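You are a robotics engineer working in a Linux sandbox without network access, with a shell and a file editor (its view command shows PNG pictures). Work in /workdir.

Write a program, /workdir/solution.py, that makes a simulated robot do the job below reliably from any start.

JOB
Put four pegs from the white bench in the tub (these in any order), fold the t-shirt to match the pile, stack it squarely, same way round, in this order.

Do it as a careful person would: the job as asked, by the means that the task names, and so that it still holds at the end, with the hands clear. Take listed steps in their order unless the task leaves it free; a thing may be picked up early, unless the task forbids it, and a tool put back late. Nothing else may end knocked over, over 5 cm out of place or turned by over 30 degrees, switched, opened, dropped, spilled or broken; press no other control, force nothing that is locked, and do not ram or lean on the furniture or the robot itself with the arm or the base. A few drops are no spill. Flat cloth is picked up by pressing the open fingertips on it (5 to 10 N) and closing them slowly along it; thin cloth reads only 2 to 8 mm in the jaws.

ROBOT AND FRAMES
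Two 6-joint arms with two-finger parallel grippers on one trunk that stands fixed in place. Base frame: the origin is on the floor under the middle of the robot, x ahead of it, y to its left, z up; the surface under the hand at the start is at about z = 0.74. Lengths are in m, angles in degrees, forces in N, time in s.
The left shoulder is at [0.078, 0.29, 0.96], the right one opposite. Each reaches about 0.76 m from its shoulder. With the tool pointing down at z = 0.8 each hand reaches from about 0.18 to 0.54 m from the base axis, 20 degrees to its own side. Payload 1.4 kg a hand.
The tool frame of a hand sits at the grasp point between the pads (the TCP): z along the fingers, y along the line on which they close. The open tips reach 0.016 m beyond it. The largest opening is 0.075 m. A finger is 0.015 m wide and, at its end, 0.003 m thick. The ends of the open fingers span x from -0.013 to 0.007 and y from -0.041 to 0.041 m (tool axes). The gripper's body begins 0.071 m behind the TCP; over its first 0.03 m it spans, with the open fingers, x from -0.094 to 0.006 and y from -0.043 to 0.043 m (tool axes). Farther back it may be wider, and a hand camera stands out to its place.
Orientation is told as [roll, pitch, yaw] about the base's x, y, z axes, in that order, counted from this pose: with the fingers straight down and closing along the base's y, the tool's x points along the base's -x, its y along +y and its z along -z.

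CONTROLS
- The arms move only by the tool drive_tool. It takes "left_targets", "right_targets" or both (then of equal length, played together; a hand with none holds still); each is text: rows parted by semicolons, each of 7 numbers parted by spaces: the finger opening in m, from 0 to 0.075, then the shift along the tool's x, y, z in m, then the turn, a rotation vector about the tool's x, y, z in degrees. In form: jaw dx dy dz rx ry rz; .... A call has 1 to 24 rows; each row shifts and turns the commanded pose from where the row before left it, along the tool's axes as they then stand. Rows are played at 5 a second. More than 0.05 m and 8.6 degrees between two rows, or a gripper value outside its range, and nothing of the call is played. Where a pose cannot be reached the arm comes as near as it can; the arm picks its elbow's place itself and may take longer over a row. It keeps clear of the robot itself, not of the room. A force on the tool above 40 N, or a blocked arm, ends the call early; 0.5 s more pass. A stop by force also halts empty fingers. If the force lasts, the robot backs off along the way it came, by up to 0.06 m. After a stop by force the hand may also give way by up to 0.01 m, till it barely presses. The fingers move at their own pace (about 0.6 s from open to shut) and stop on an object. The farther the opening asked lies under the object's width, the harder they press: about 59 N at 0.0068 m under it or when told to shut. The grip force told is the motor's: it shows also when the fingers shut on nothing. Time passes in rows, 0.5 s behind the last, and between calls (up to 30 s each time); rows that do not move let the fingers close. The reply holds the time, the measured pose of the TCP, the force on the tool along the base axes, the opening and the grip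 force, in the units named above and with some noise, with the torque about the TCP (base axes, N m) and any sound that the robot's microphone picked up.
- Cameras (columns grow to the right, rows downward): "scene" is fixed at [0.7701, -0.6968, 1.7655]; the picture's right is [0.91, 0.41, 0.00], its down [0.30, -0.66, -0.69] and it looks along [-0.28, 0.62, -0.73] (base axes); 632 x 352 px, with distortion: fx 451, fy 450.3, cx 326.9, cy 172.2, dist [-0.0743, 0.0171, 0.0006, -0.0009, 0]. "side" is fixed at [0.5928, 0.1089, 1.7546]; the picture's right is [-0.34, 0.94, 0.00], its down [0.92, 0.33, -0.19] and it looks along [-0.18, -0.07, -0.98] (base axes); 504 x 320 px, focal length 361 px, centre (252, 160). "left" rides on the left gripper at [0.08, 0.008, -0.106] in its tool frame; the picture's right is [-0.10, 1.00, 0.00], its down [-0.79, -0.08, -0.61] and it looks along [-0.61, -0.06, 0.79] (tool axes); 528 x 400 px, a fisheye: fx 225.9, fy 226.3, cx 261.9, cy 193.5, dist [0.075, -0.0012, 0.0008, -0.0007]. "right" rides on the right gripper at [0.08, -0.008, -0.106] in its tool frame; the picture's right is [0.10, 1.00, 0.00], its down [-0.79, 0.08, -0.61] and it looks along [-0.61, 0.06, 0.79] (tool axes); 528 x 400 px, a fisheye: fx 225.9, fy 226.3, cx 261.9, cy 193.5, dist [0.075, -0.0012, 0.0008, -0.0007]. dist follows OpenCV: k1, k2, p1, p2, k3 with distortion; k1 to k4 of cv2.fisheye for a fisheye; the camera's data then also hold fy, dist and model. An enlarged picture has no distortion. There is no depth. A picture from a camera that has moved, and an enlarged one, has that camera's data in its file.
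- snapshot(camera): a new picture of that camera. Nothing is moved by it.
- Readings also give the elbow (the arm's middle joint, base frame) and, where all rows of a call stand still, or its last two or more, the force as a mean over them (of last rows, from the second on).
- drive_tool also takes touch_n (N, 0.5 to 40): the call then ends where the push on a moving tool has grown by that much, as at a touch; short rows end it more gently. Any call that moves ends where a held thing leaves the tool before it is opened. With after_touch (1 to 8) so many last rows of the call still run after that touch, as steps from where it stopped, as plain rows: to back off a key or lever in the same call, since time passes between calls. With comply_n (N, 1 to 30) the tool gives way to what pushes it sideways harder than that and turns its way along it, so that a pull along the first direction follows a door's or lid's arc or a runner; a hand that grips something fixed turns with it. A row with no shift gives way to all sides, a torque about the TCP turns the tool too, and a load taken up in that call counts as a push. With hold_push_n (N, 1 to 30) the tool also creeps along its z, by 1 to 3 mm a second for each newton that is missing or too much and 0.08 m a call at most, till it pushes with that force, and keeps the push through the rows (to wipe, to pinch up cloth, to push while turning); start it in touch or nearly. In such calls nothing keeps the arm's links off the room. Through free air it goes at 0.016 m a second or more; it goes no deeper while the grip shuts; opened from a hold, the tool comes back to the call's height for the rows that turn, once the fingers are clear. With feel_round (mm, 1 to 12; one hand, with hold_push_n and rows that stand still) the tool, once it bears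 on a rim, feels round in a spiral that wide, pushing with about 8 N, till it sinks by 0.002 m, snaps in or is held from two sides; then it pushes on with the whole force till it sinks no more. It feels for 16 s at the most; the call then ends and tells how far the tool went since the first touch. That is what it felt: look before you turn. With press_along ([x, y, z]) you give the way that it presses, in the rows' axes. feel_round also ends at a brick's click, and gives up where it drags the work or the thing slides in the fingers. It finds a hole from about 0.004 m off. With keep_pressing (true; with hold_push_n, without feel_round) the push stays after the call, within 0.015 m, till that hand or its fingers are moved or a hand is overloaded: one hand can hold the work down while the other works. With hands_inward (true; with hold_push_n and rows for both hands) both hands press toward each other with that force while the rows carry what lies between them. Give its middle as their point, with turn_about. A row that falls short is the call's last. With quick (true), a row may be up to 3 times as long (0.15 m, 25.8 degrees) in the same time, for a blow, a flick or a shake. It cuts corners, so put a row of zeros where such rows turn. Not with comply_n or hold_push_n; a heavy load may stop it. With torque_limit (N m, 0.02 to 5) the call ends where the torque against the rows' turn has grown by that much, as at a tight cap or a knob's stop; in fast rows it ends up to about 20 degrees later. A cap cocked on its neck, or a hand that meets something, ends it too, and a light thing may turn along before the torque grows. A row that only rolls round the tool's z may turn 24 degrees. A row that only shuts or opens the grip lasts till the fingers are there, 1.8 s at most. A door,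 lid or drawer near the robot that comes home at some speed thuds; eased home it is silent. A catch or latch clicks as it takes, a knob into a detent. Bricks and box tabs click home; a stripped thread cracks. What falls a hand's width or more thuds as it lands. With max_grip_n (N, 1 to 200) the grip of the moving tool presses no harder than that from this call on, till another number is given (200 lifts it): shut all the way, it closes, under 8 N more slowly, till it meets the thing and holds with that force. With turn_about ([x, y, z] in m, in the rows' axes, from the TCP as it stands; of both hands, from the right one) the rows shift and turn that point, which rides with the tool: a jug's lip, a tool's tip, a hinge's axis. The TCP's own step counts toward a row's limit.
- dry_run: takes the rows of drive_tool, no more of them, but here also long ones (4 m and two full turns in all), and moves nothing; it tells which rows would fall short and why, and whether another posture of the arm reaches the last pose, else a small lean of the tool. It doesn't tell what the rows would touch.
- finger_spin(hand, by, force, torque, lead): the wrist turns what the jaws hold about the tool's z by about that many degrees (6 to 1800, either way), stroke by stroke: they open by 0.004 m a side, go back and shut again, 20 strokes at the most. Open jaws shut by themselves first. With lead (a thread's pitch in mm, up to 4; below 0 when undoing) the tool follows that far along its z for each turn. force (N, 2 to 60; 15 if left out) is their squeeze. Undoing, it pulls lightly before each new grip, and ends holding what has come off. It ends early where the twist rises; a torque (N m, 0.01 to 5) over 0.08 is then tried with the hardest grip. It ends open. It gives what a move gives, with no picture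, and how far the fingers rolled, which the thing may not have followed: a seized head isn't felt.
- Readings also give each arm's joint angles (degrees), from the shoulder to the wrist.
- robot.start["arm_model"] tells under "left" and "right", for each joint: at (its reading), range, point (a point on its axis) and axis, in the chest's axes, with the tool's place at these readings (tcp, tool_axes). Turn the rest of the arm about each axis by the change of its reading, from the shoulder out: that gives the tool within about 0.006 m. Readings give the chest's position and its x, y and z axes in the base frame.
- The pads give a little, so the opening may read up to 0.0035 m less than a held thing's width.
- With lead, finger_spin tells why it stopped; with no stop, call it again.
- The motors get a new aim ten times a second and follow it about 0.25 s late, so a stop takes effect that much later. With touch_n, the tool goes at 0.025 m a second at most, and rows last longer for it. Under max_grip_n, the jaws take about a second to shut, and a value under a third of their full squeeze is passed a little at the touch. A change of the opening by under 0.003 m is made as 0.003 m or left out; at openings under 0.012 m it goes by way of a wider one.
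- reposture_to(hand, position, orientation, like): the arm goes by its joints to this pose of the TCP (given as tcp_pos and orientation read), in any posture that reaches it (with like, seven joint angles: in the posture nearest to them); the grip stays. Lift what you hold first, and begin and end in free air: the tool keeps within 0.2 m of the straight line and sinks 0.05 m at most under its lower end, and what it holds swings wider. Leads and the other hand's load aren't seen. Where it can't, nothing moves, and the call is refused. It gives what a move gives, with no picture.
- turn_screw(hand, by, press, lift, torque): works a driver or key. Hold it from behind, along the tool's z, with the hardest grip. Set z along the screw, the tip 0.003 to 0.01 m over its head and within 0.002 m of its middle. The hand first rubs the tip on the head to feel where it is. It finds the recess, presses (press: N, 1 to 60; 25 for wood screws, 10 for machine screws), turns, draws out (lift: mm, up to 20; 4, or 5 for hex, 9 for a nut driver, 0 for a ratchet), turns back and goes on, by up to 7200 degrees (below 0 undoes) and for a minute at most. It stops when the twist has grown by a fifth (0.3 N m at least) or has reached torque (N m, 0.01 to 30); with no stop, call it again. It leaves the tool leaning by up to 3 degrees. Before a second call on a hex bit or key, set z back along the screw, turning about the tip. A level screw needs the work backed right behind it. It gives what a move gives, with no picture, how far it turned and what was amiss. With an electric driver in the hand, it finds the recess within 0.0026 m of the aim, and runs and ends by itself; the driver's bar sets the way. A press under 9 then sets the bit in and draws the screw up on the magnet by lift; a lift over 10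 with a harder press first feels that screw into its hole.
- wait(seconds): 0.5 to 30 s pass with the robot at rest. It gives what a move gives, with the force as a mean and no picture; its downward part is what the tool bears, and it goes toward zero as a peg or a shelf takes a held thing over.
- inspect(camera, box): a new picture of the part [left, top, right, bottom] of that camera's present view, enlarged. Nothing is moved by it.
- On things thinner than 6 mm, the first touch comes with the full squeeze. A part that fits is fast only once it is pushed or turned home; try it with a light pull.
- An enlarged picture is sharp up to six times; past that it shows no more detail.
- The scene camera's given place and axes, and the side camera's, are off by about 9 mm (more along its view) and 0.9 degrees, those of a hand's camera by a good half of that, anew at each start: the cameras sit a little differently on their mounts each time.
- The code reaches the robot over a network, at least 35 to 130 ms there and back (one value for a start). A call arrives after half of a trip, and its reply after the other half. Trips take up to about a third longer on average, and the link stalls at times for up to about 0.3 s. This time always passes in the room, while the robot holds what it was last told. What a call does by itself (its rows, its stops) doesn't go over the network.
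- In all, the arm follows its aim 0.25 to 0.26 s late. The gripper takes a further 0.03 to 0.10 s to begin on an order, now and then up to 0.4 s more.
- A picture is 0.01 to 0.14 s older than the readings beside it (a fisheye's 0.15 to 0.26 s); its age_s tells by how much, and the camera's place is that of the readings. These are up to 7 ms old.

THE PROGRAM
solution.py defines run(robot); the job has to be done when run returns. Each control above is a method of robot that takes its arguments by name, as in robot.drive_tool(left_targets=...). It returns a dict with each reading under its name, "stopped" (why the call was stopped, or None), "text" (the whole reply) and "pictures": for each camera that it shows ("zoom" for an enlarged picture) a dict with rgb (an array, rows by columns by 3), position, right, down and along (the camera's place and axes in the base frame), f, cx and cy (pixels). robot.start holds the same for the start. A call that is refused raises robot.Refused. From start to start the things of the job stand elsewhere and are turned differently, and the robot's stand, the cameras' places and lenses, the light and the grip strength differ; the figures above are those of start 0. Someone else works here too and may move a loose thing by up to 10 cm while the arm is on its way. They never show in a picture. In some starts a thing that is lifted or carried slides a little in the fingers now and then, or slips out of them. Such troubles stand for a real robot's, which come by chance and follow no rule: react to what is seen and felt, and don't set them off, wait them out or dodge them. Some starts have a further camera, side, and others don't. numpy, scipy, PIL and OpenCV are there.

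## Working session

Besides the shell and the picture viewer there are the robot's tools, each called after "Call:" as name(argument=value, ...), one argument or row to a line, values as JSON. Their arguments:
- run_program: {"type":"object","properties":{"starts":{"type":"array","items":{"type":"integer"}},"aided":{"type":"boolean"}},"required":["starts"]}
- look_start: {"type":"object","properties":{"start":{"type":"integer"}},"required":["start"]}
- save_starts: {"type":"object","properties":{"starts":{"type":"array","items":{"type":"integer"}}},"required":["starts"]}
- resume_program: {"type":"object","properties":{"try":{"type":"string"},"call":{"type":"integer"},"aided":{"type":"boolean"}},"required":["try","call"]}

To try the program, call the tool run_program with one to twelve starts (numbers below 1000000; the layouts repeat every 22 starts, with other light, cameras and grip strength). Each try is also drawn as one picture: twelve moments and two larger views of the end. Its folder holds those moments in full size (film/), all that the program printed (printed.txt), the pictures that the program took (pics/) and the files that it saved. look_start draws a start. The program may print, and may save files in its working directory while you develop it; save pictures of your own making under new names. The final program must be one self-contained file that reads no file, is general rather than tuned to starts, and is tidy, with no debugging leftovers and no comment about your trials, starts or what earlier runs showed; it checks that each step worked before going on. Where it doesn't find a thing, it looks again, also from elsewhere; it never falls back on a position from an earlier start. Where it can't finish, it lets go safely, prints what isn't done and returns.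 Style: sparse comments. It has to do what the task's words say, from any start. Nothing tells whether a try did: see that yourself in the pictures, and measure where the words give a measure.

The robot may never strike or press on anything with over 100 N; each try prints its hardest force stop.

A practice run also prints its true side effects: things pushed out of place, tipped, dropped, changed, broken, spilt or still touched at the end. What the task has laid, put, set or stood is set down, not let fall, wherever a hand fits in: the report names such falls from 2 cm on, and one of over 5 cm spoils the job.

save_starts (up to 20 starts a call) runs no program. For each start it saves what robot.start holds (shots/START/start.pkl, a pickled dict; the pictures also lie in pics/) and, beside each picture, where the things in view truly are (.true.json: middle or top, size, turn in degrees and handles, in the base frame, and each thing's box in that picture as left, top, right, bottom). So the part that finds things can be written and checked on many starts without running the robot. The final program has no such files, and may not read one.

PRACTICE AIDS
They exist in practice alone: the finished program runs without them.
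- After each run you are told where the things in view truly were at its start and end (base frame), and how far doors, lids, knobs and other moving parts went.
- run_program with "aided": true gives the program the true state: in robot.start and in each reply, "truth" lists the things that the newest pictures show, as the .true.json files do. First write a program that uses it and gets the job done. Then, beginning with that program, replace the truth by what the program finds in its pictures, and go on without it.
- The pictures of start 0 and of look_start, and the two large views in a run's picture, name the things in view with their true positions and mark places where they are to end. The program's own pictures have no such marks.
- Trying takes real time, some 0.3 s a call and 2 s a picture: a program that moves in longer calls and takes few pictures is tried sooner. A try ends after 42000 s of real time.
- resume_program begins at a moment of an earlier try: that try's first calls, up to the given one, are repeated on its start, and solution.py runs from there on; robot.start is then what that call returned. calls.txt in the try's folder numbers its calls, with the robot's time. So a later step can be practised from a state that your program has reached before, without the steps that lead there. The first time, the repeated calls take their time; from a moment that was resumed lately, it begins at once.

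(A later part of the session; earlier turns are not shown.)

```bash
cd /workdir && cat src/i_shirt.py
```

```text
# ---------------------------------------------------------------- spreading and folding

HANG = np.array([0.42, 1.23])
WIDEST = 0.54
FOLDING_LANE = 0.08
# Hung by its side at this angle, the shirt lets neither its collar nor its far hem corner flop over.
SIDE_TILT = 9.0
SLEEVE_GRIP = SLEEVE - INSET * way(77)
HEM_GRIP = HEM - INSET * way(135)
SIDE_GRIPS = np.array([SLEEVE_GRIP, HEM_GRIP])


class Shirt:
    """Takes the shirt from loose, through one side and both sides folded in, to a packet."""

    def __init__(self, bench):
        self.bench, self.body = bench, bench.body
        self.stage, self.held, self.kind = "loose", None, None
        self.dice = np.random.default_rng(0)

    def work(self):
        """One step, chosen by how the shirt lies after the last one."""
        shape, stage = Shape(self.bench.grid, self.bench.shirt), self.stage
        self.stage = "loose"
        try:
            if stage == "one side" and (found := self.one_side_in(shape)):
                self.fold_far_side(shape, *found)
            elif stage == "strip" and (found := self.strip(shape)):
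                self.fold_in_half(found)
            else:
                self.spread(shape)
        except Miss:
            self.stage = stage
            raise

    def lane(self):
        """The y on which the shirt is laid out, between the pile and the tub."""
        return np.clip(self.bench.pile.world(corners_of(PILE_HALF))[:, 1].max() + 0.3, 0.02, 0.08)

    def print_shows(self):
        grid = Grid((0.2, -0.4), (0.85, 0.4), 0.005)
        white, ochre = (footprint(self.bench.sights, colour, grid, [BENCH + 0.008]) for colour in ("white", "ochre"))
        inner = self.bench.grid.sample(morph(self.bench.shirt, cv2.MORPH_ERODE, 5), grid.xy) > 0.5
        return ((white + ochre > 0.5) & inner).sum() * grid.step ** 2 > 0.0006

    def just_held(self, pair):
        return self.held is not None and norm(pair[:, None] - self.held).min(1).max() < 0.075

    def choices(self, shape):
        """Kinds of hold with their two corners, the most telling first."""
        found = [match for pattern in (FLAT, ONE_SIDE_IN) for match in matches(shape.outline, pattern, 6)]
        expected = [self.kind == "hem" and self.just_held(match.frame.world([HEM, HEM * MIRROR])) for match in found]
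        match, expected = max(zip(found, expected), key=lambda pair: pair[0].score + 0.25 * pair[1])
        log("match", match.score, expected, match.frame.origin, match.frame.yaw, shape.area)  #DEV
        draw(match.frame.world(FLAT.points))  #DEV
        if match.score + 0.25 * expected > 0.75:
            sleeves, hems = (match.frame.world([place, place * MIRROR]) for place in (SLEEVE, HEM))
            for kind, places in [("side", pair) for pair in zip(sleeves, hems)] + [("hem", hems)]:
                pair = np.array([shape.corner_near(place) for place in places])
                if (norm(pair - places) < [0.14 if expected else 0.065, 0.065]).all():
                    yield kind, pair
        for flaw, pair in sorted(shape.hems(), key=lambda hem: hem[0]):
            if shape.area > 0.07 and flaw < self.dice.uniform(0.8, 1.6) and not self.just_held(pair):
                yield "hem", pair
        for _, pair in sorted(shape.edges(), key=lambda edge: 0.25 * self.just_held(edge[1]) - self.dice.normal(edge[0], 0.03)):
            yield "any", pair

    def spread(self, shape):
        """Takes two corners, lets the shirt hang from them and lays it out."""
        for kind, pair in self.choices(shape):
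            lane = FOLDING_LANE if kind == "side" else self.lane()
            pair = pair if kind == "side" or abs(swivel(pair)) < 90 else pair[::-1]
            pinches = [shape.pinch(corner) for corner in pair]
            points = np.array([pinch.point for pinch in pinches])
            if abs(swivel(points)) > 125 or (self.bench.edge.local(points)[:, 0] < 0.012).any():
                continue
            span, drop = min(norm(points[0] - points[1]), WIDEST), 0
            if kind == "side":
                span, drop = Frame(HEM_GRIP, V.get("tilt", SIDE_TILT)).local(SLEEVE_GRIP)
            hold = Hold(self.body, pinches, [at(points, BENCH + 0.1),
                                             abreast((points.mean(0) + [HANG[0], lane]) / 2, 1.04, span, swivel(points) / 2),
                                             abreast([HANG[0], lane], HANG[1] + np.array([0.5, -0.5]) * drop, span)])
            log("choice", kind, points.tolist(), hold.plan and hold.plan.cost)  #DEV
            if hold.plan:
                draw(points, kind, self.bench)  #DEV
                hold.pinch()
                self.held, self.kind = None, kind
                hold.lift().take(hold.plan, 0, speed=0.25).take(hold.plan, 1, 2, speed=0.4).play()
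                held("hang")  #DEV
                return self.lay_by_side(hold) if kind == "side" else self.lay_out(hold, self.stretch(hold, span), kind)
        raise Failure("no two corners of the shirt are within reach")

    def stretch(self, hold, span):
        """Parts the hands until they lag behind, which shows that the cloth is taut; tells that span."""
        while True:
            reached = norm(np.subtract(*hold.tips()))
            log("stretch", span, reached)  #DEV
            if span - reached > 0.027 or span >= WIDEST or not hold.gripping():
                return reached - 0.35 * max(span - reached, 0)
            span += 0.06
            Move(self.body).take(hold.onward([abreast([HANG[0], self.lane()], HANG[1], span)]), 0).play()

    def lay_out(self, hold, span, kind):
        """Lets the shirt hang still at arm's length, and lays it down while drawing back."""
        lane, height = self.lane(), V.get("hem_z", 1.22) if kind == "hem" else 1.28
        end = max(self.bench.near(lane + np.array([-0.2, 0.2])).max() + 0.04, 0.285)
        far = outstretched(self.body, lane + np.array([0.5, -0.5]) * span, height)[:, 0].min()
        course = [abreast([x, lane], z, span) for x, z in ((far, height), (far - 0.11, height - 0.035),
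                                                           (end + 0.045, BENCH + 0.09), (end, BENCH + 0.02))]
        plan = hold.onward(leaving(course))
        self.held = course[-1][:, :2]
        hold.release(Move(self.body).take(plan, 0, speed=0.5).pause(V.get("pause", 3)).take(plan, 1, 2, speed=V.get("speed", 0.5)).take(plan, 3, speed=0.25), plan)

    def lay_by_side(self, hold):
        """Lays the shirt crosswise by a sleeve and a hem corner, and folds that side in without letting go."""
        crease = max(self.bench.near(FOLDING_LANE + np.array([-0.23, 0.23])).max(), 0.285)
        frame, flaps = Frame((crease + PILE_HALF[1], FOLDING_LANE), 90), SIDE_GRIPS[:, 1] - PILE_HALF[1]
        flat, ahead = frame.world(SIDE_GRIPS), way(V.get("tilt", SIDE_TILT))
        drop = (flat - flat[0]) @ ahead
        far = outstretched(self.body, flat[:, 1] + (0.46 - drop) * ahead[1], 1.275 - drop)
        course = [far, far - at(0.1 * ahead, 0.04), at(flat + np.outer(0.16 - drop, ahead), BENCH + 0.24 - drop),
                  at(frame.world(np.c_[SIDE_GRIPS[:, 0] + 0.008, PILE_HALF[1] + [0.035, 0.01]]), BENCH + 0.035 + flaps)]
        plan = hold.onward(course)
        Move(self.body).take(plan, 0, speed=0.5).pause(V.get("pause", 3)).take(plan, 1, 2, speed=V.get("speed", 0.5) - 0.05).take(plan, 3, speed=0.25).play()
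        frame = self.landed(frame)
        ends = np.c_[SIDE_GRIPS[:, 0], PILE_HALF[1] - flaps + V.get("near", 0.012)]
        steps = [at(frame.world(ends + np.c_[0 * flaps, back * flaps]), BENCH + low + up * flaps)
                 for back, low, up in ((0.85, 0.015, 0.95), (0.42, 0.018, 0.62), (0, 0.028, 0))]
        plan = hold.onward(leaving(steps, -0.02 * frame.axes[1]))
        hold.release(Move(self.body).take(plan, 0, 2, speed=0.2), plan)
        self.stage = "one side"

    def landed(self, frame):
        """Where the shirt has come to lie while its near side is still held up."""
        eyes, grid = self.bench.eyes, self.bench.grid
        sights = [eyes.look(name) for name in eyes.cameras if name not in HANDS]
        mask = self.bench.find_shirt(sights)
        if mask is None:
            return frame
        outline = grid.outline(mask)
        far = Outline(*(part[frame.local(outline.points)[:, 1] < 0.04] for part in outline))
        fits = [fit for fit in matches(far, FLAT, 6) if abs(fit.frame.yaw - frame.yaw) < 25 and fit.score > 0.4
                and norm(fit.frame.origin - frame.origin) < 0.1] if len(far.points) > 40 else []
        log("landed", [(fit.score, frame.local(fit.frame.origin), fit.frame.yaw) for fit in fits[:1]])  #DEV
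        draw((fits[0].frame if fits else frame).world(FLAT.points)); _dump("landed", sights, pile=None)  #DEV
        return fits[0].frame if fits else frame

    def one_side_in(self, shape):
        """The shirt's frame and the line of its near crease, if it lies face down with one side neatly in."""
        match = matches(shape.outline, ONE_SIDE_IN, 4)[0]
        local, (along, across) = match.frame.local(shape.points), ONE_SIDE_IN.points.T
        edge = local[(local[:, 1] > 0.05) & (abs(local[:, 0] + 0.01) < 0.19)]
        parts = (along > 0.18) & (abs(across) < 0.11), along < -0.22, (along < 0) & (across < -0.16)
        log("one side", match.score, match.frame.origin, match.frame.yaw, [match.found[part].mean() for part in parts], self.print_shows())  #DEV
        if abs(match.frame.yaw - 90) > 30 or len(edge) < 20 or min(match.found[part].mean() for part in parts) < 0.6:
            return None
        line = np.polyfit(*edge.T, 1)
        log("crease", np.polyval(line, [-0.23, 0.2]), abs(np.polyval(line, edge[:, 0]) - edge[:, 1]).max())  #DEV
        if abs(np.polyval(line, [-0.23, 0.2]) - PILE_HALF[1]).max() > 0.025 or self.print_shows():
            return None
        return match.frame, line

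    def fold_far_side(self, shape, frame, line):
        pinches = [shape.pinch(shape.corner_near(frame.world(place * MIRROR))) for place in (SLEEVE, HEM)]
        grips = frame.local([pinch.point for pinch in pinches])
        ends = np.c_[grips[:, 0], 2 * (np.polyval(line, grips[:, 0]) - 2 * PILE_HALF[1]) - grips[:, 1] - V.get("allow", 0.025)]
        first, last = at(frame.world(grips), BENCH + 0.005), at(frame.world(ends), BENCH + 0.035)
        draw(frame.world(ONE_SIDE_IN.points))  #DEV
        self.fold(pinches, arc(first, last, 0.35 * norm(last - first)))
        self.stage = "strip"

    def fold(self, pinches, course, **manner):
        hold = Hold(self.body, pinches, leaving(course, 0.015 * unit((course[-1] - course[0])[:, :2])), **manner)
        draw([pinch.point for pinch in pinches], "fold", self.bench)  #DEV
        if not hold.plan:
            raise Failure("the hands cannot reach to fold")
        hold.pinch()
        hold.release(hold.lift().take(hold.plan, 0, -3, speed=0.24), hold.plan)

    def strip(self, shape):
        box = squared(shape, 90)
        log("strip", box.frame.origin, box.frame.yaw, box.half, box.excess, box.fill)  #DEV
        return box if (abs(box.half - [0.222, PILE_HALF[1]]) < [0.03, 0.028]).all() and box.excess < 0.04 else None

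    def fold_in_half(self, strip):
        """Lays the hem end over onto the shoulders."""
        frame, (length, width) = strip.frame, strip.half
        grips = np.array([[0.025 - length, side * (width - 0.025)] for side in (-1, 1)])
        first = at(frame.world(grips * [1, 1.04]), BENCH + 0.005)
        last = first + at(frame.axes[0] * (4 * (length - PILE_HALF[0]) - V.get("half", 0.07)), 0.035)
        pinches = [Pinch(frame.world(grip), frame.yaw + V.get("hangle", 150) * np.sign(grip[1])) for grip in grips]
        draw(frame.world(corners_of(strip.half)))  #DEV
        self.fold(pinches, arc(first, last, [0.12, 0.12]), firm=SQUARE, jaw=0.048)
        self.stage = "packet"

    def packet(self):
        """The folded shirt's rectangle, if it is as neat and as large as those of the pile."""
        box = squared(Shape(self.bench.grid, self.bench.shirt), 90)
        log("packet", box.frame.origin, box.frame.yaw, box.half, box.excess, box.fill)  #DEV
        return box if abs(box.half - PILE_HALF).max() < 0.02 and box.excess < 0.025 else None
```

```bash
cd /workdir && cat src/h_hold.py src/j_stack.py
```

```text
# ---------------------------------------------------------------- holding cloth

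ARM_LENGTH = 0.732
PINCH_JAW = 0.042
PINCH_DEPTH = 0.002
PINCH_PRESS = 5.0
CLOTH_READS = 0.0012


class Miss(Failure):
    """A step failed before it had changed anything."""


def swivel(pair):
    """How far the line between the two hands is turned from straight across."""
    return wrap(heading(pair[0] - pair[1]) - 90)


def abreast(xy, z, span, turned=0.0):
    """Places for the two hands on either side of a point."""
    return at(np.asarray(xy) + np.outer([0.5, -0.5], span * way(90 + turned)), np.asarray(z, float))


def outstretched(body, y, z):
    """The farthest places ahead at which the two hands can hold cloth."""
    bases, (offset, height) = np.array([body.arm[h].base for h in HANDS]), body.arm["left"].shoulder
    radius = offset + np.sqrt(ARM_LENGTH ** 2 - (z - height) ** 2)
    return at(np.c_[bases[:, 0] + np.sqrt(radius ** 2 - (y - bases[:, 1]) ** 2), y], z)


def arc(first, last, height, count=6):
    """A course over a bow of this height."""
    angles = np.linspace(0, np.pi, count + 1)[1:]
    return [first + (last - first) * (1 - np.cos(a)) / 2 + np.outer(height, UP) * np.sin(a) for a in angles]


def leaving(course, away=(0, 0)):
    return [*course, course[-1] + at(away, 0.05), course[-1] + at(away, 0.12)]


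class Hold:
    """Both hands' pinch on the cloth. A course lists pairs of places for the left and the right fingertips."""

    def __init__(self, body, pinches, course, firm=LEVEL, floor=BENCH, jaw=PINCH_JAW):
        points, outward = (np.array(column, float) for column in zip(*pinches))
        self.body, self.jaw, self.twist, self.plan = body, jaw, outward - 90 - swivel(points), None
        for ahead, flips in ((course[-1:], (0, 180)), (course, (0,))):
            closing = way(self.twist + 90 + swivel(points))
            spots = points + closing * jaw / 2 * np.clip(1.5 * (closing * way(outward)).sum(1, keepdims=True), -1, 1)
            steps = [(at(spots, floor + 0.11), LOOSE, SUPPLE), (at(spots, floor + 0.026), LOOSE, STIFF),
                     (at(spots, floor - PINCH_DEPTH), firm, RIGID), (at(points, floor - PINCH_DEPTH), LOOSE, RIGID)]
            plan = self.through(steps + [(pair, LOOSE, SUPPLE) for pair in ahead], jaw, flips)
            if not plan:
                return
            self.twist = np.array([yaw_of(plan.poses[h][2]) for h in HANDS]) - swivel(points)
        self.approach, self.plan = (Plan(plan.cost, {h: plan.poses[h][part] for h in HANDS}) for part in np.s_[:4, 4:])

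    def through(self, steps, jaw, flips=(0,)):
        return self.body.plan({h: [Station(pair[i], self.twist[i] + swivel(pair), firm, tie) for pair, firm, tie in steps]
                               for i, h in enumerate(HANDS)}, jaw, flips)

    def onward(self, course):
        """A plan for a further course, from where the hands are."""
        plan = self.through([(pair, LOOSE, SUPPLE) for pair in course], 0.03)
        if not plan:
            raise Failure("the hands cannot carry the cloth there")
        return plan

    def tips(self):
        return np.array([self.body.tip(h) for h in HANDS])

    def gripping(self):
        return min(self.body.width(h) for h in HANDS) > CLOTH_READS

    def pinch(self):
        """Presses the inner finger on the cloth, and sweeps the edge up against it with the outer one."""
        plan = self.approach
        move = Move(self.body).begin(plan, self.jaw).take(plan, 1, speed=0.25).take(plan, 2, speed=0.07)
        move.pause(1).press(HANDS, V.get("press", PINCH_PRESS), 2).take(plan, 3, speed=0.028, jaw=0).play()
        log("pinched", self.tips().tolist(), [self.body.width(h) for h in HANDS], [self.body.force(h)[2] for h in HANDS])  #DEV
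        held("pinch")  #DEV
        if not self.gripping():
            raise Miss("the fingers missed the cloth")

    def lift(self):
        return Move(self.body).press(HANDS, 0)

    def release(self, move, plan):
        """Ends a movement by opening the fingers and leaving by the last two stations of its plan."""
        move.pause(1).grip(HANDS, 0.028, 2).pause(1).take(plan, -2, speed=0.14).take(plan, -1, speed=0.3).park().play()
# ---------------------------------------------------------------- stacking

PACKET_THICKNESS = 0.025
BERTH = np.array([0.44, -0.13])
# A pushed pile follows the fingers best when a point this far ahead of its middle runs straight ahead.
PUSH_PIVOT = 0.07


class Stack:
    """Draws the pile within reach of both hands, lays the packet on it, and pushes it back to its place."""

    def __init__(self, bench):
        self.bench, self.body = bench, bench.body
        self.home = None
        self.laid = False

    def berth(self):
        extent = abs(corners_of(PILE_HALF) @ self.bench.pile.axes).max(0)
        return np.array([max(BERTH[0], self.bench.near(BERTH[1]) + extent[0]), BERTH[1]])

    def draw_pile(self, goal):
        """Slides the bare pile with the fingertips pressed on its middle."""
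        pile = self.bench.pile
        self.home = self.home or pile
        self.body.room.boxes.pop("pile", None)
        steps = [(0, 0.07), (0, 0.014), (0, -0.002), (0.5, -0.002), (1, -0.002), (1, 0.07)]
        shift = goal - pile.origin + 0.01 * unit(goal - pile.origin)
        plan = self.body.plan({"right": [Station(at(pile.origin + share * shift, PILE_TOP + up), 0, LEVEL, STIFF)
                                         for share, up in steps]}, OPEN)
        if not plan:
            raise Failure("the pile cannot be reached")
        draw([pile.origin, goal], "draw", self.bench)  #DEV
        self.bench.pile_goal = Frame(goal, pile.yaw)
        move = Move(self.body).begin(plan, OPEN).take(plan, 1, speed=0.2).take(plan, 2, speed=0.045).press(["right"], V.get("drag", 7), 2)
        move.take(plan, 3, 4, speed=0.15).pause(1).press(["right"], 0).take(plan, 5, speed=0.2).park().play()

    def carrying(self, packet):
        """The hold on the packet's fold that turns it face up and trails it onto the pile from the collar end."""
        frame, pile = packet.frame, self.bench.pile
        grip = packet.half - V.get("inset", [0.025, 0.028])
        pinches = [Pinch(frame.world(grip * [-1, side]), frame.yaw + V.get("angle", 160) * side) for side in (-1, 1)]
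        span, turned, start = 2 * grip[1] + 0.006, wrap(frame.yaw - 180), frame.world([-grip[0], 0])
        course = [abreast(start + ahead * frame.axes[0], BENCH + up, span, turned) for ahead, up in ((0, 0.08), (0.02, 0.2))]
        course.append(abreast((start + pile.world([0.17, 0])) / 2, PILE_TOP + 0.27, span, (turned + pile.yaw) / 2))
        course += [abreast(pile.world([along, 0]), PILE_TOP + up, span, pile.yaw)
                   for along, up in V.get("trail", ((0.2, 0.24), (0.135, 0.195), (0.075, 0.13), (-0.02, 0.065))) + ((V.get("end", 0.018) - PILE_HALF[0], 0.025),)]
        return Hold(self.body, pinches, leaving(course, -0.012 * pile.axes[0]), firm=SQUARE, jaw=V.get("jaw", 0.05))

    def lay_packet(self, packet):
        hold = self.carrying(packet)
        if not hold.plan:
            raise Failure("the hands cannot carry the folded shirt to the pile")
        draw(packet.frame.world(corners_of(packet.half)), "carry", self.bench)  #DEV
        hold.pinch()
        hold.lift().take(hold.plan, 0, 3, speed=0.25).play()
        held("carry")  #DEV
        if not hold.gripping():
            raise Failure("the folded shirt slipped out")
        self.laid, self.bench.pile_top = True, PILE_TOP + PACKET_THICKNESS
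        hold.release(Move(self.body).take(hold.plan, 4, -3, speed=0.2), hold.plan)

    def is_home(self, tolerance):
        corners = corners_of(PILE_HALF)
        return not self.home or abs(self.home.local(self.bench.pile.world(corners)) - corners).max() < tolerance

    def pushing(self, side):
        """A plan for pushing on one side of the pile with both fingertips, along a curve that ends at its place."""
        pile, home = (Frame(frame.origin, frame.yaw + 90 * side) for frame in (self.bench.pile, self.home))
        first, spin = pile.world([PUSH_PIVOT, 0]), wrap(home.yaw - pile.yaw)
        short = 0.03 if norm(home.origin - pile.origin) > 0.12 else 0
        shift = home.world([PUSH_PIVOT - short, 0]) - first
        aside = wrap(heading(shift) - pile.yaw - spin / 2)
        drift, most = np.clip(aside, -8, 8), min(45, 150 * norm(shift))
        share = np.linspace(0, 1, 3 + int(norm(shift) / 0.06))
        yaws = pile.yaw + spin * share + np.clip((aside - drift) * np.pi / 2, -most, most) * np.sin(np.pi * share)
        track = np.vstack([[0, 0], np.cumsum(way((yaws[1:] + yaws[:-1]) / 2 + drift), 0)])
        track = first + track * (shift @ home.axes[0]) / (track[-1] @ home.axes[0])
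        steps = [(0, 0.04, 0.11), (0, 0.035, 0.012)] + [(k, 0.004, 0.012) for k in range(len(track))] + [(-1, 0.035, 0.02), (-1, 0.045, 0.11)]
        return self.body.plan({"right": [
            Station(at(track[k] - way(yaws[k]) * (PUSH_PIVOT + PILE_HALF[side % 2] + off), BENCH + up), yaws[k],
                    SUPPLE if up > 0.1 else (0.6, 0.08, 0.6), STIFF, 32 * way(yaws[k])) for k, off, up in steps]}, OPEN)

    def push_home(self):
        pile = self.bench.pile
        self.body.room.boxes.pop("pile", None)
        for side in np.argsort(-way(90 * np.arange(4)) @ pile.local(self.home.origin))[:2]:
            plan = self.pushing(side)
            log("push", side, plan and plan.cost, self.home.local(pile.origin), pile.yaw - self.home.yaw)  #DEV
            if priced(plan, 0, 60):
                draw(self.home.world(corners_of(PILE_HALF)))  #DEV
                draw([tip_of(pose)[:2] for pose in plan.poses["right"]], "push", self.bench)  #DEV
                self.bench.pile_goal = self.home
                return Move(self.body).begin(plan, OPEN).take(plan, 1, speed=0.17).take(plan, 2, speed=0.05) \
                    .take(plan, 3, -3, speed=0.1).pause(1).take(plan, -2, -1, speed=0.2).park().play()
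        raise Failure("the pile cannot be pushed back to its place")
```

```bash
cd /workdir && cat src/a_kin.py src/c_body.py
```

```text
import contextlib
import itertools
from collections import namedtuple

import cv2
import numpy as np
from scipy import ndimage, optimize
from scipy.spatial import cKDTree
from scipy.spatial.transform import Rotation

HANDS = ("left", "right")
SIGN = {"left": 1.0, "right": -1.0}
OTHER = {"left": "right", "right": "left"}
UP = np.array([0.0, 0.0, 1.0])
DOWNWARD = np.diag([-1.0, 1.0, -1.0])
BENCH = 0.74
OPEN = 0.075
TIP = 0.016
JOINTS = [0, 1, 3, 4, 5, 6]
STRAIGHT = 12.0
STIFFNESS = np.array([75.0, 75, 75, 14, 14, 14])
HAND_BALLS = np.array([[-0.044, 0, -0.168, 0.036], [-0.048, 0, -0.11, 0.043],
                       [0.038, 0, -0.11, 0.012], [0.092, 0, -0.118, 0.02]])
FINGER_BALLS = np.array([[-0.078, 0.013, -0.063, 0.021], [-0.014, 0.013, -0.064, 0.021],
                         [-0.009, 0.005, -0.026, 0.014], [-0.003, 0.001, 0.005, 0.011]])


class Failure(Exception):
    """A step could not be done."""


# ---------------------------------------------------------------- geometry

def unit(v):
    v = np.asarray(v, float)
    return v / (np.linalg.norm(v, axis=-1, keepdims=True) + 1e-12)


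def norm(v):
    return np.linalg.norm(v, axis=-1)


def wrap(angle, period=360.0):
    return (angle + period / 2) % period - period / 2


def heading(v):
    v = np.asarray(v, float)
    return np.degrees(np.arctan2(v[..., 1], v[..., 0]))


def way(angle):
    return np.stack([np.cos(np.radians(angle)), np.sin(np.radians(angle))], -1)


def at(xy, z):
    xy = np.asarray(xy, float)
    return np.stack(np.broadcast_arrays(xy[..., 0], xy[..., 1], z), -1)


def turn(vector):
    vector = np.array(vector, float)
    return Rotation.from_rotvec(vector.reshape(-1, 3), degrees=True).as_matrix().reshape(vector.shape + (3,))


def turn_of(matrix):
    return Rotation.from_matrix(matrix).as_rotvec(degrees=True)


def apply(matrix, vector):
    return (matrix @ vector[..., None])[..., 0]


def facing(yaw, lean=0.0, toward=None):
    """Tool axes: fingers down, turned by yaw, then with the tips leant toward a heading."""
    yaw, lean, toward = np.broadcast_arrays(yaw, lean, yaw if toward is None else toward)
    return turn(at(way(toward - 90), 0) * lean[..., None]) @ turn(UP * yaw[..., None]) @ DOWNWARD


class Frame:
    """A place and a heading on the bench; its own axes run ahead and to the left."""

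    def __init__(self, origin, yaw):
        self.origin, self.yaw = np.array(origin[:2], float), float(wrap(yaw))
        self.axes = way([self.yaw, self.yaw + 90])

    def world(self, points):
        return np.asarray(points, float) @ self.axes + self.origin

    def local(self, points):
        return (np.asarray(points, float)[..., :2] - self.origin) @ self.axes.T


class Arm:
    """Kinematics of one arm, from the robot's arm model; all of it works on stacks of poses."""

    def __init__(self, hand, model, chest):
        self.hand = hand
        self.q0 = np.array(model["at"], float)[JOINTS]
        self.range = np.array(model["range"], float)[JOINTS]
        self.point = np.array(model["point"], float)[JOINTS] + chest
        self.axis = unit(np.array(model["axis"], float)[JOINTS])
        self.tcp0 = np.array(model["tcp"], float) + chest
        self.axes0 = Rotation.from_matrix(np.array(model["tool_axes"], float).T).as_matrix()
        p, a = self.point, self.axis
        along = np.linalg.lstsq(np.c_[a[4], -a[5]], p[5] - p[4], rcond=None)[0][0]
        wrist = p[4] = p[4] + along * a[4]
        self.base = p[0][:2]
        self.offset = self.axes0.T @ (self.tcp0 - wrist)
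        self.shoulder = np.array([norm(p[1][:2] - self.base), p[1][2]])
        self.links = [norm(p[2] - p[1]), norm(p[3] - p[2]), norm(wrist - p[3])]
        across = np.cross(UP, at(unit(wrist[:2] - self.base), 0))
        self.sense = np.sign([a[0][2], 1, 1, 1, a[4] @ np.cross(wrist - p[3], across), a[5] @ self.axes0[:, 2]])
        upper, fore, _ = self.links
        self.longest = np.sqrt(upper ** 2 + fore ** 2 + 2 * upper * fore * np.cos(np.radians(STRAIGHT)))
        self.zero = self.bias = np.zeros(6)
        self.zero = self.q0 - self.solve(self.tcp0, self.axes0)[0]
        knee = p[2] + 0.035 * unit(p[3] - p[2]) + 0.04 * np.cross(unit(p[3] - p[2]), across)
        self.flesh = {1: np.c_[np.linspace(p[1], p[2], 5)[1:], [0.048, 0.048, 0.048, 0.058]],
                      2: np.c_[np.linspace(knee, p[3], 6), [0.084, 0.055, 0.044, 0.042, 0.046, 0.051]],
                      3: np.c_[[wrist + 0.068 * a[4] * self.sense[4]], [0.044]]}

    def chain(self, q):
        """The rotation and shift that each joint's link has made since the start."""
        rot, shift = np.eye(3), np.zeros(3)
        steps = turn(self.axis * (np.asarray(q) + self.bias - self.q0)[..., None])
        for point, step in zip(self.point, np.moveaxis(steps, -3, 0)):
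            rot, shift = rot @ step, apply(rot, point - step @ point) + shift
            yield rot, shift

    def forward(self, q):
        rot, shift = list(self.chain(q))[-1]
        return rot @ self.tcp0 + shift, rot @ self.axes0

    def balls(self, q, jaw=OPEN):
        """Balls (x, y, z, radius) that cover the arm; the last four are the fingers' ends."""
        links = list(self.chain(q))
        finger = FINGER_BALLS + [0, jaw / 2, 0, 0]
        hand = np.vstack([HAND_BALLS, np.stack([finger, finger * [1, -1, 1, 1]], 1).reshape(-1, 4)])
        parts = {**self.flesh, 5: np.c_[self.tcp0 + hand[:, :3] @ self.axes0.T, hand[:, 3]]}
        centres = np.concatenate([part[:, :3] @ np.swapaxes(links[i][0], -1, -2) + links[i][1][..., None, :]
                                  for i, part in parts.items()], -2)
        radii = np.concatenate([part[:, 3:] for part in parts.values()])
        return np.concatenate([centres, radii + 0 * centres[..., :1]], -1)

    def solve(self, pos, axes):
        """Joint readings for a pose, and the room (degrees) that each joint has left."""
        wrist = pos - axes @ self.offset
        flat = wrist[..., :2] - self.base
        radius = norm(flat) + 1e-9
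        c, s = flat[..., 0] / radius, flat[..., 1] / radius
        x, z = ((c * v[..., 0] + s * v[..., 1], c * v[..., 1] - s * v[..., 0], v[..., 2])
                for v in (axes[..., 0], axes[..., 2]))
        pitch, side = np.arctan2(z[0], -z[2]), np.arcsin(np.clip(z[1], -1, 1))
        cp, sp = np.sin(pitch), np.cos(pitch)
        roll = np.arctan2(x[0] * z[1] * cp + x[1] * (z[2] * sp - z[0] * cp) - x[2] * z[1] * sp,
                          x[0] * sp + x[2] * cp)
        upper, fore, last = self.links
        r, h = radius - last * cp - self.shoulder[0], wrist[..., 2] + last * sp - self.shoulder[1]
        cos_bend = (r * r + h * h - upper ** 2 - fore ** 2) / (2 * upper * fore)
        bend = np.arccos(np.clip(cos_bend, -1, 1))
        first = -np.arctan2(h, r) - np.arctan2(fore * np.sin(bend), upper + fore * np.cos(bend))
        raw = np.degrees(np.stack([np.arctan2(s, c), first, bend, np.pi / 2 - pitch - first - bend, side, roll], -1))
        middle = self.range.mean(1)
        q = middle + wrap(self.zero + self.sense * raw - self.bias - middle)
        room = np.minimum(q - self.range[:, 0], self.range[:, 1] - q)
        room[..., 2] = np.minimum(2 + 500 * (self.longest - np.hypot(r, h)), self.range[2, 1] - q[..., 2])
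        return q, room

    def outreach(self, q):
        """How far the wrist is ahead of the axis of the first joint."""
        pitches = np.cumsum(np.radians(q + self.bias - self.zero)[..., 1:4], -1)
        return self.shoulder[0] + np.cos(pitches) @ self.links

    def pressing(self, q):
        """By how much the joints' aims must lead them for the fingertips to press down with one newton."""
        pos, axes = self.forward(q)
        levers = [np.cross(rot @ axis, pos + TIP * axes[:, 2] - rot @ point - shift)[2]
                  for axis, point, (rot, shift) in zip(self.axis, self.point, self.chain(q))]
        return np.degrees(-np.array(levers) / STIFFNESS)

    def bearing(self, xy):
        return heading(np.asarray(xy)[..., :2] - self.base)
# ---------------------------------------------------------------- motion

# How firmly a hand's yaw, lean and sideways tilt are held to the wish, per degree.
LOOSE = (0.004, 0.008, 0.008)
LEVEL = (0.03, 0.02, 0.6)
SQUARE = (0.1, 0.02, 0.3)
SUPPLE = (0.04, 0.025, 0.025)
STIFF = (0.2, 0.1, 0.1)
RIGID = (0.6, 0.6, 0.6)
PARK = np.array([26.0, -32, 66, 83, 70, 83])
TRUNK_HALF = np.array([0.125, 0.38])
TRUNK_TOP = 0.884
TRUNK_MARGIN = np.repeat([0.016, 0.032], [11, 12])

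# A place for the fingertips, with the yaw and slant wished there and the tie to the station before.
Station = namedtuple("Station", "tip yaw firm tie slant", defaults=(LOOSE, SUPPLE, (0, 0)))
Plan = namedtuple("Plan", "cost poses")
Row = namedtuple("Row", "pos axes jaw press", defaults=(0,))


def tool_axes(angles):
    yaw, lean, tilt = np.moveaxis(np.asarray(angles, float), -1, 0)
    return turn(UP * yaw[..., None]) @ turn(np.stack([tilt, -lean, 0 * yaw], -1)) @ DOWNWARD


def tip_of(pose):
    return pose[0] + TIP * pose[1][:, 2]


def yaw_of(pose):
    return heading(pose[1][:, 1]) - 90


def apart(a, b):
    """For each ball of a, its gap to the nearest ball of b."""
    p, q = a[..., :3], np.swapaxes(b[..., :3], -1, -2)
    squares = (p * p).sum(-1)[..., None] + (q * q).sum(-2)[..., None, :] - 2 * p @ q
    return (np.sqrt(np.maximum(squares, 0)) - b[..., None, :, 3]).min(-1) - a[..., 3]


class Room:
    """What the arms have to keep clear of: the bench, the wall on the left, and upright boxes."""

    def __init__(self):
        self.wall = 0.47
        self.boxes = {"trunk": (Frame((0, 0), 0), TRUNK_HALF, TRUNK_TOP - 0.046, TRUNK_TOP),
                      "post": (Frame((0, 0), 0), (0.04, 0.04), 0.9, 2.0)}

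    def clearance(self, balls, caution):
        x, y, z, radius = np.moveaxis(balls, -1, 0)
        pressed_in = np.maximum(BENCH - (z - radius)[..., -2:].min(-1, keepdims=True), 0)
        gap = np.minimum(z + pressed_in - BENCH, self.wall - y)
        for name, (frame, half, low, high) in self.boxes.items():
            (c, s), dx, dy = frame.axes[0], x - frame.origin[0], y - frame.origin[1]
            off = np.array([abs(c * dx + s * dy) - half[0], abs(c * dy - s * dx) - half[1],
                            np.maximum(low - z, z - high)])
            margin = TRUNK_MARGIN + caution if name == "trunk" else 0
            gap = np.minimum(gap, np.sqrt((np.maximum(off, 0) ** 2).sum(0)) + np.minimum(off.max(0), 0) - margin)
        return gap - radius


class Body:
    """The two arms: where they truly are, and how they can get to other places."""

    def __init__(self, robot):
        self.robot = robot
        self.now = robot.start
        self.room = Room()
        chest = np.array(self.now["chest position"], float)
        self.arm, self.model = ({h: Arm(h, self.now["arm_model"][h], chest) for h in HANDS} for _ in range(2))
        self.order = {h: self.reading(h) for h in HANDS}
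        self.row = {h: Row(*self.pose(h), OPEN) for h in HANDS}
        self.aim = {h: self.joints(h) for h in HANDS}
        self.unsure, self.caution = set(), 0.0

    def reading(self, hand):
        angles = self.now[hand + "_orientation"]
        return (np.array(self.now[hand + "_tcp_pos"], float),
                Rotation.from_euler("xyz", angles, degrees=True).as_matrix() @ DOWNWARD)

    def joints(self, hand):
        return self.model[hand].solve(*self.reading(hand))[0]

    def pose(self, hand):
        return self.arm[hand].forward(self.joints(hand))

    def tip(self, hand):
        return tip_of(self.pose(hand))

    def width(self, hand):
        return self.now[hand + "_gripper_width"]

    def force(self, hand):
        return np.array(self.now[hand + "_contact_force"], float)

    def gaps(self, joints, jaws):
        """For each arm named, the room that its balls leave to the other arm and to the things around."""
        balls = {h: self.arm[h].balls(joints[h] if h in joints else PARK, jaws[h]) for h in HANDS}
        return {h: (apart(balls[h], balls[OTHER[h]]), self.room.clearance(balls[h], self.caution)) for h in joints}

    def slack(self, hands, tips, angles, jaw):
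        """How far these poses are from every limit; one unit is a degree or 2 mm."""
        axes = tool_axes(angles)
        solved = {h: self.arm[h].solve(tips[:, i] - TIP * axes[..., i, :, 2], axes[..., i, :, :])
                  for i, h in enumerate(hands)}
        parts = [room - 3 for _, room in solved.values()]
        for other, around in self.gaps({h: q for h, (q, _) in solved.items()}, dict.fromkeys(HANDS, jaw)).values():
            parts += [(other[..., :-4] - 0.016 - self.caution) * 500, (around[..., :-4] - 0.005) * 500]
        return np.concatenate(parts, -1)

    def first_guesses(self, hand, stations, flips):
        """Wished and trial angles of one hand, for each way round that it may be turned."""
        arm, tips = self.arm[hand], np.array([s.tip for s in stations])
        out, leans = arm.bearing(tips), np.arange(5.0, 110, 5)[:, None]
        for flip in flips:
            yaw = np.array([s.yaw for s in stations], float)
            off = wrap((yaw - out).mean() + flip)
            yaw += off - (yaw - out).mean()
            if abs(off) < 125 or len(flips) == 1:
                start = out + np.clip(yaw - out, -100, 100)
                trial = np.dstack([start + 0 * leans, leans[..., None] * way(out - start)])
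                axes = tool_axes(trial)
                room = arm.solve(tips - TIP * axes[..., 2], axes)[1].min(-1)
                slants = [Frame((0, 0), angle).local(s.slant) for angle, s in zip(yaw, stations)]
                yield np.c_[yaw, slants], trial[np.minimum(room, 3).argmax(0), np.arange(len(yaw))]

    def plan(self, paths, jaw=0.05, flips=(0, 180)):
        """Poses through the stations of each hand, the other being parked; None if there are none."""
        hands = list(paths)
        tips, firm, tie = (np.stack([[s[k] for s in paths[h]] for h in hands], 1).astype(float) for k in (0, 2, 3))
        if max(norm(tips[:, i, :2] - self.arm[h].base).max() for i, h in enumerate(hands)) > 0.76:
            return None
        guesses = list(itertools.product(*(self.first_guesses(h, paths[h], flips) for h in hands)))
        count, size = len(tips), 3 * len(hands)
        wish, x = np.array(guesses).transpose(2, 0, 3, 1, 4).reshape(2, -1, count * size)
        steps = tie.reshape(-1, 1)[size:] * (np.eye(count * size)[size:] - np.eye(count * size)[:-size])
        spring = np.diag(firm.ravel() ** 2) + steps.T @ steps
        nudges = np.vstack([np.zeros(size), 0.1 * np.eye(size)]).reshape(-1, 1, 1, len(hands), 3)
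        best, lowest = None, np.full(len(x), np.inf)
        for stride in np.geomspace(22, 1.5, 20):
            slack = self.slack(hands, tips, x.reshape(-1, count, len(hands), 3) + nudges, jaw)
            strain = 0.6 * np.log1p(np.exp(np.clip(2 - slack, -12, 12))) + 0.6 * np.maximum(-10 - slack, 0)
            pull = (x - wish) @ spring
            cost = (pull * (x - wish)).sum(1) + (strain[0] ** 2).sum((1, 2))
            for k in np.flatnonzero(slack[0].min((1, 2)) > -0.5):
                if best is None or cost[k] < best[0]:
                    best = cost[k], x[k].copy()
            slope = (strain[1:] - strain[0]).transpose(1, 2, 0, 3) / 0.1
            matrix = np.tile(spring + 2e-4 * np.eye(count * size), (len(x), 1, 1))
            for k in range(count):
                part = slice(k * size, (k + 1) * size)
                matrix[:, part, part] += slope[:, k] @ np.swapaxes(slope[:, k], 1, 2)
            step = np.linalg.solve(matrix, (pull + apply(slope, strain[0]).reshape(len(x), -1))[..., None])[..., 0]
            x = x - step * np.minimum(1, stride / (abs(step).max(1, keepdims=True) + 1e-9))
            lowest = np.minimum(lowest, cost)
            going = (abs(step).max(1) > 0.7) & ((stride > 10) | (lowest < 3 * (best[0] if best else 100) + 5))
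            x, wish, lowest = x[going], wish[going], lowest[going]
            if not len(x):
                break
        if best is None or best[0] > 150:
            return None
        axes = tool_axes(best[1].reshape(count, -1, 3))
        return Plan(best[0], {h: list(zip(tips[:, i] - TIP * axes[:, i, :, 2], axes[:, i]))
                              for i, h in enumerate(hands)})

    def drive(self, rows, **options):
        """One call with rows for one hand or both; tells whether all of them ran."""
        for hand, path in rows.items():
            arm, text = self.arm[hand], []
            aims = arm.solve(np.array([row.pos for row in path]), np.array([row.axes for row in path]))[0]
            leads = [row.press * arm.pressing(q) if row.press else 0 * q for row, q in zip(path, aims)]
            for pos, axes, row in zip(*self.model[hand].forward(aims + leads), path):
                last_pos, last_axes = self.order[hand]
                shift, spin = last_axes.T @ (pos - last_pos), turn_of(last_axes.T @ axes)
                if norm(shift) > 0.0499 or norm(spin) > 8.55:
                    options["quick"] = True
                self.order[hand] = pos, axes
                text.append(" ".join("%.5f" % v for v in (row.jaw, *shift, *spin)))
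            self.row[hand], self.aim[hand] = path[-1], aims[-1]
            options[hand + "_targets"] = "; ".join(text)
        self.now = self.robot.drive_tool(**options)
        short = "out of reach" in self.now["text"]
        if short:
            self.unsure |= set(rows)
            self.caution = min(self.caution + 0.003 * ("would meet" in self.now["text"]), 0.009)
        if self.now["stopped"] or short and any(self.strayed(h) for h in rows):
            for hand in rows:
                self.stand(hand, self.reading(hand))
            return False
        return True

    def stand(self, hand, pose):
        self.order[hand], self.aim[hand] = pose, self.model[hand].solve(*pose)[0]
        self.row[hand] = self.row[hand]._replace(press=0)

    def strayed(self, hand):
        row, (pos, axes) = self.row[hand], self.pose(hand)
        return norm(row.pos - pos) > 0.025 or norm(turn_of(row.axes.T @ axes)) > 8

    def park(self):
        """Takes both hands up and back, where they hide nothing and see the whole bench."""
        for _ in range(3):
            with contextlib.suppress(Failure):
                if Move(self).park().attempt():
                    break
        else:
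            self.unsure = set(HANDS)
        for hand in sorted(self.unsure):
            pos, axes = self.model[hand].forward(PARK)
            angles = Rotation.from_matrix(axes @ DOWNWARD).as_euler("xyz", degrees=True)
            self.now = self.robot.reposture_to(hand=hand, position=pos.tolist(), orientation=angles.tolist(),
                                               like=np.insert(PARK, 2, 0).tolist())
            self.stand(hand, self.reading(hand) if self.now["stopped"] else (pos, axes))
            self.unsure.remove(hand)


class Move:
    """Collects the rows of a movement of one hand or both, and plays them."""

    def __init__(self, body):
        self.body = body
        self.rows = {h: [Row(*body.arm[h].forward(body.aim[h]), *body.row[h][2:])] for h in HANDS}
        self.moving = set()

    def last(self, hand):
        return self.rows[hand][-1]

    def add(self, rows):
        self.moving |= set(rows)
        count = max(map(len, rows.values()), default=0)
        for hand in HANDS:
            self.rows[hand] += rows.get(hand, [self.last(hand)] * count)
        return self

    def follow(self, paths, speed=0.25, jaw=None):
        """Straight lines through the poses of each hand, kept in step; the fingers go to an opening meanwhile."""
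        first = {h: self.last(h) for h in paths}
        pos, axes = ({h: np.array([p[k] for p in [first[h], *path]]) for h, path in paths.items()} for k in (0, 1))
        spins = {h: turn_of(np.swapaxes(a[:-1], 1, 2) @ a[1:]) for h, a in axes.items()}
        opening = {h: 0 if jaw is None else jaw - first[h].jaw for h in paths}
        effort = np.max([np.maximum(np.maximum(norm(np.diff(pos[h], axis=0)), abs(opening[h]) / 2) * 5 / speed,
                                    norm(spins[h]) / min(8 + 40 * speed, 24)) for h in paths], 0)
        done = np.r_[0, np.cumsum(effort + 1e-9)]
        shares = np.linspace(0, 1, max(int(done[-1] + 0.97), 1) + 1)[1:]
        marks = np.interp(shares * done[-1], done, np.arange(len(done)))
        legs = np.minimum(marks.astype(int), len(effort) - 1)
        return self.add({h: [Row(pos[h][k] + part * (pos[h][k + 1] - pos[h][k]), axes[h][k] @ turn(part * spins[h][k]),
                                 first[h].jaw + share * opening[h], first[h].press)
                             for k, part, share in zip(legs, marks - legs, shares)] for h in paths})

    def take(self, plan, first, last=None, speed=0.25, jaw=None):
        """Follows a plan from one of its stations to another."""
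        last = first if last is None else last
        return self.follow({h: p[first:last + 1 or None] for h, p in plan.poses.items()}, speed, jaw)

    def grip(self, hands, jaw, rows=1):
        """Works the fingers over so many rows; the slight jiggle keeps these rows short."""
        shares = np.linspace(0, 1, rows + 1)[1:]
        return self.add({h: [Row(pos + UP * 2e-4 * (k % 2 - 0.5), axes, was + (jaw - was) * share, press)
                             for k, share in enumerate(shares)] for h in hands for pos, axes, was, press in [self.last(h)]})

    def press(self, hands, force, rows=1):
        """Changes the force with which the fingertips bear on what is under them."""
        return self.add({h: [self.last(h)._replace(press=press) for press in np.linspace(self.last(h).press, force, rows + 1)[1:]]
                         for h in hands})

    def pause(self, rows):
        return self.add({h: [self.last(h)] * rows for h in self.moving})

    def swing(self, goals, jaws=()):
        """Takes the hands by their joints to these joint angles, bending round what is in the way."""
        body, share = self.body, np.linspace(0, 1, 21)[:, None]
        first = {h: body.arm[h].solve(*self.last(h)[:2])[0] for h in HANDS}
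        jaws = {h: jaws[h] if h in jaws else self.last(h).jaw for h in HANDS}
        goals = {h: q for h, q in goals.items() if abs(q - first[h]).max() > 0.3 or jaws[h] != self.last(h).jaw}
        if not goals:
            return self
        dice, best = np.random.default_rng(0), (-np.inf, None)
        for sizes in (np.zeros(5), np.linspace(4, 20, 25), np.linspace(15, 45, 50)):
            ways, stagger = dict(first), np.resize([0, 0.25, -0.25, 0.5, -0.5], (len(sizes), 1, 1)) * (len(goals) - 1)
            for h, goal in goals.items():
                done = np.clip((share - np.maximum(SIGN[h] * stagger, 0)) / (1 - abs(stagger)), 0, 1)
                bulge = dice.normal([-0.2, -0.5, 0, -0.2, 0, 0], [0.6, 0.4, 0.6, 0.6, 0.4, 0.4], (len(sizes), 1, 6))
                ways[h] = first[h] + (goal - first[h]) * done + bulge * sizes[:, None, None] * np.sin(np.pi * done)
                ways[h] = np.clip(ways[h], body.arm[h].range[:, 0] + [1, 1, 8, 1, 1, 1], body.arm[h].range[:, 1] - 1)
            gaps = body.gaps(ways, jaws)
            ahead = [body.arm[h].outreach(ways[h])[..., None] - 0.03 for h in goals]
            gaps = np.concatenate([gap for h in goals for gap in gaps[h]] + ahead, -1)
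            grown = 0.1 * np.maximum(share - abs(stagger), 0)
            need = np.minimum(np.minimum(gaps[:, :1] + grown, gaps[:, -1:] + grown[:, ::-1]), 0.035)
            spare = np.minimum((gaps - need).min((1, 2)) + 0.012, 0)
            if spare.max() > best[0]:
                best = spare.max(), {h: ways[h][spare.argmax()] for h in goals}
            if best[0] >= 0:
                break
        if sizes[0] > 10: log("swing", best[0])  #DEV
        if best[0] < -0.02:
            raise Failure("there is no clear way for the arm")
        effort = 1e-9
        for h, q in best[1].items():
            pos, axes = body.arm[h].forward(q)
            spins = turn_of(np.swapaxes(axes[:-1], 1, 2) @ axes[1:])
            effort = np.maximum(effort, np.max([norm(np.diff(pos, axis=0)) / 0.12, norm(spins) / 22,
                                                abs(np.diff(q, axis=0)).max(1) / 20], 0))
        done = np.r_[0, np.cumsum(effort)]
        pace = np.r_[0.6, np.ones(max(int(np.ceil(done[-1] - 1.5)), 0)), 0.65, 0.25]
        marks = np.cumsum(pace) * done[-1] / pace.sum()
        return self.add({h: [Row(*pose, jaws[h]) for pose in zip(*body.arm[h].forward(
            np.array([np.interp(marks, done, column) for column in q.T]).T))] for h, q in best[1].items()})

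    def begin(self, plan, jaw=None, station=0):
        """Swings to a station of a plan, and parks the hand that has no part in it."""
        return self.swing({h: self.body.arm[h].solve(*plan.poses[h][station])[0] if h in plan.poses else PARK
                           for h in HANDS}, {h: jaw for h in plan.poses if jaw is not None})

    def park(self):
        return self.swing(dict.fromkeys(HANDS, PARK), {h: 0.015 for h in HANDS if self.last(h).jaw}).pause(1)

    def attempt(self, **options):
        count = len(self.rows["left"]) - 1
        return not count or all(self.body.drive({h: [self.rows[h][k] for k in part] for h in self.moving}, **options)
                                for part in np.array_split(np.arange(1, count + 1), -(-count // 24)))

    def play(self, **options):
        if not self.attempt(**options):
            raise Failure("a movement was stopped (%s)" % (self.body.now["stopped"] or "out of reach"))
```

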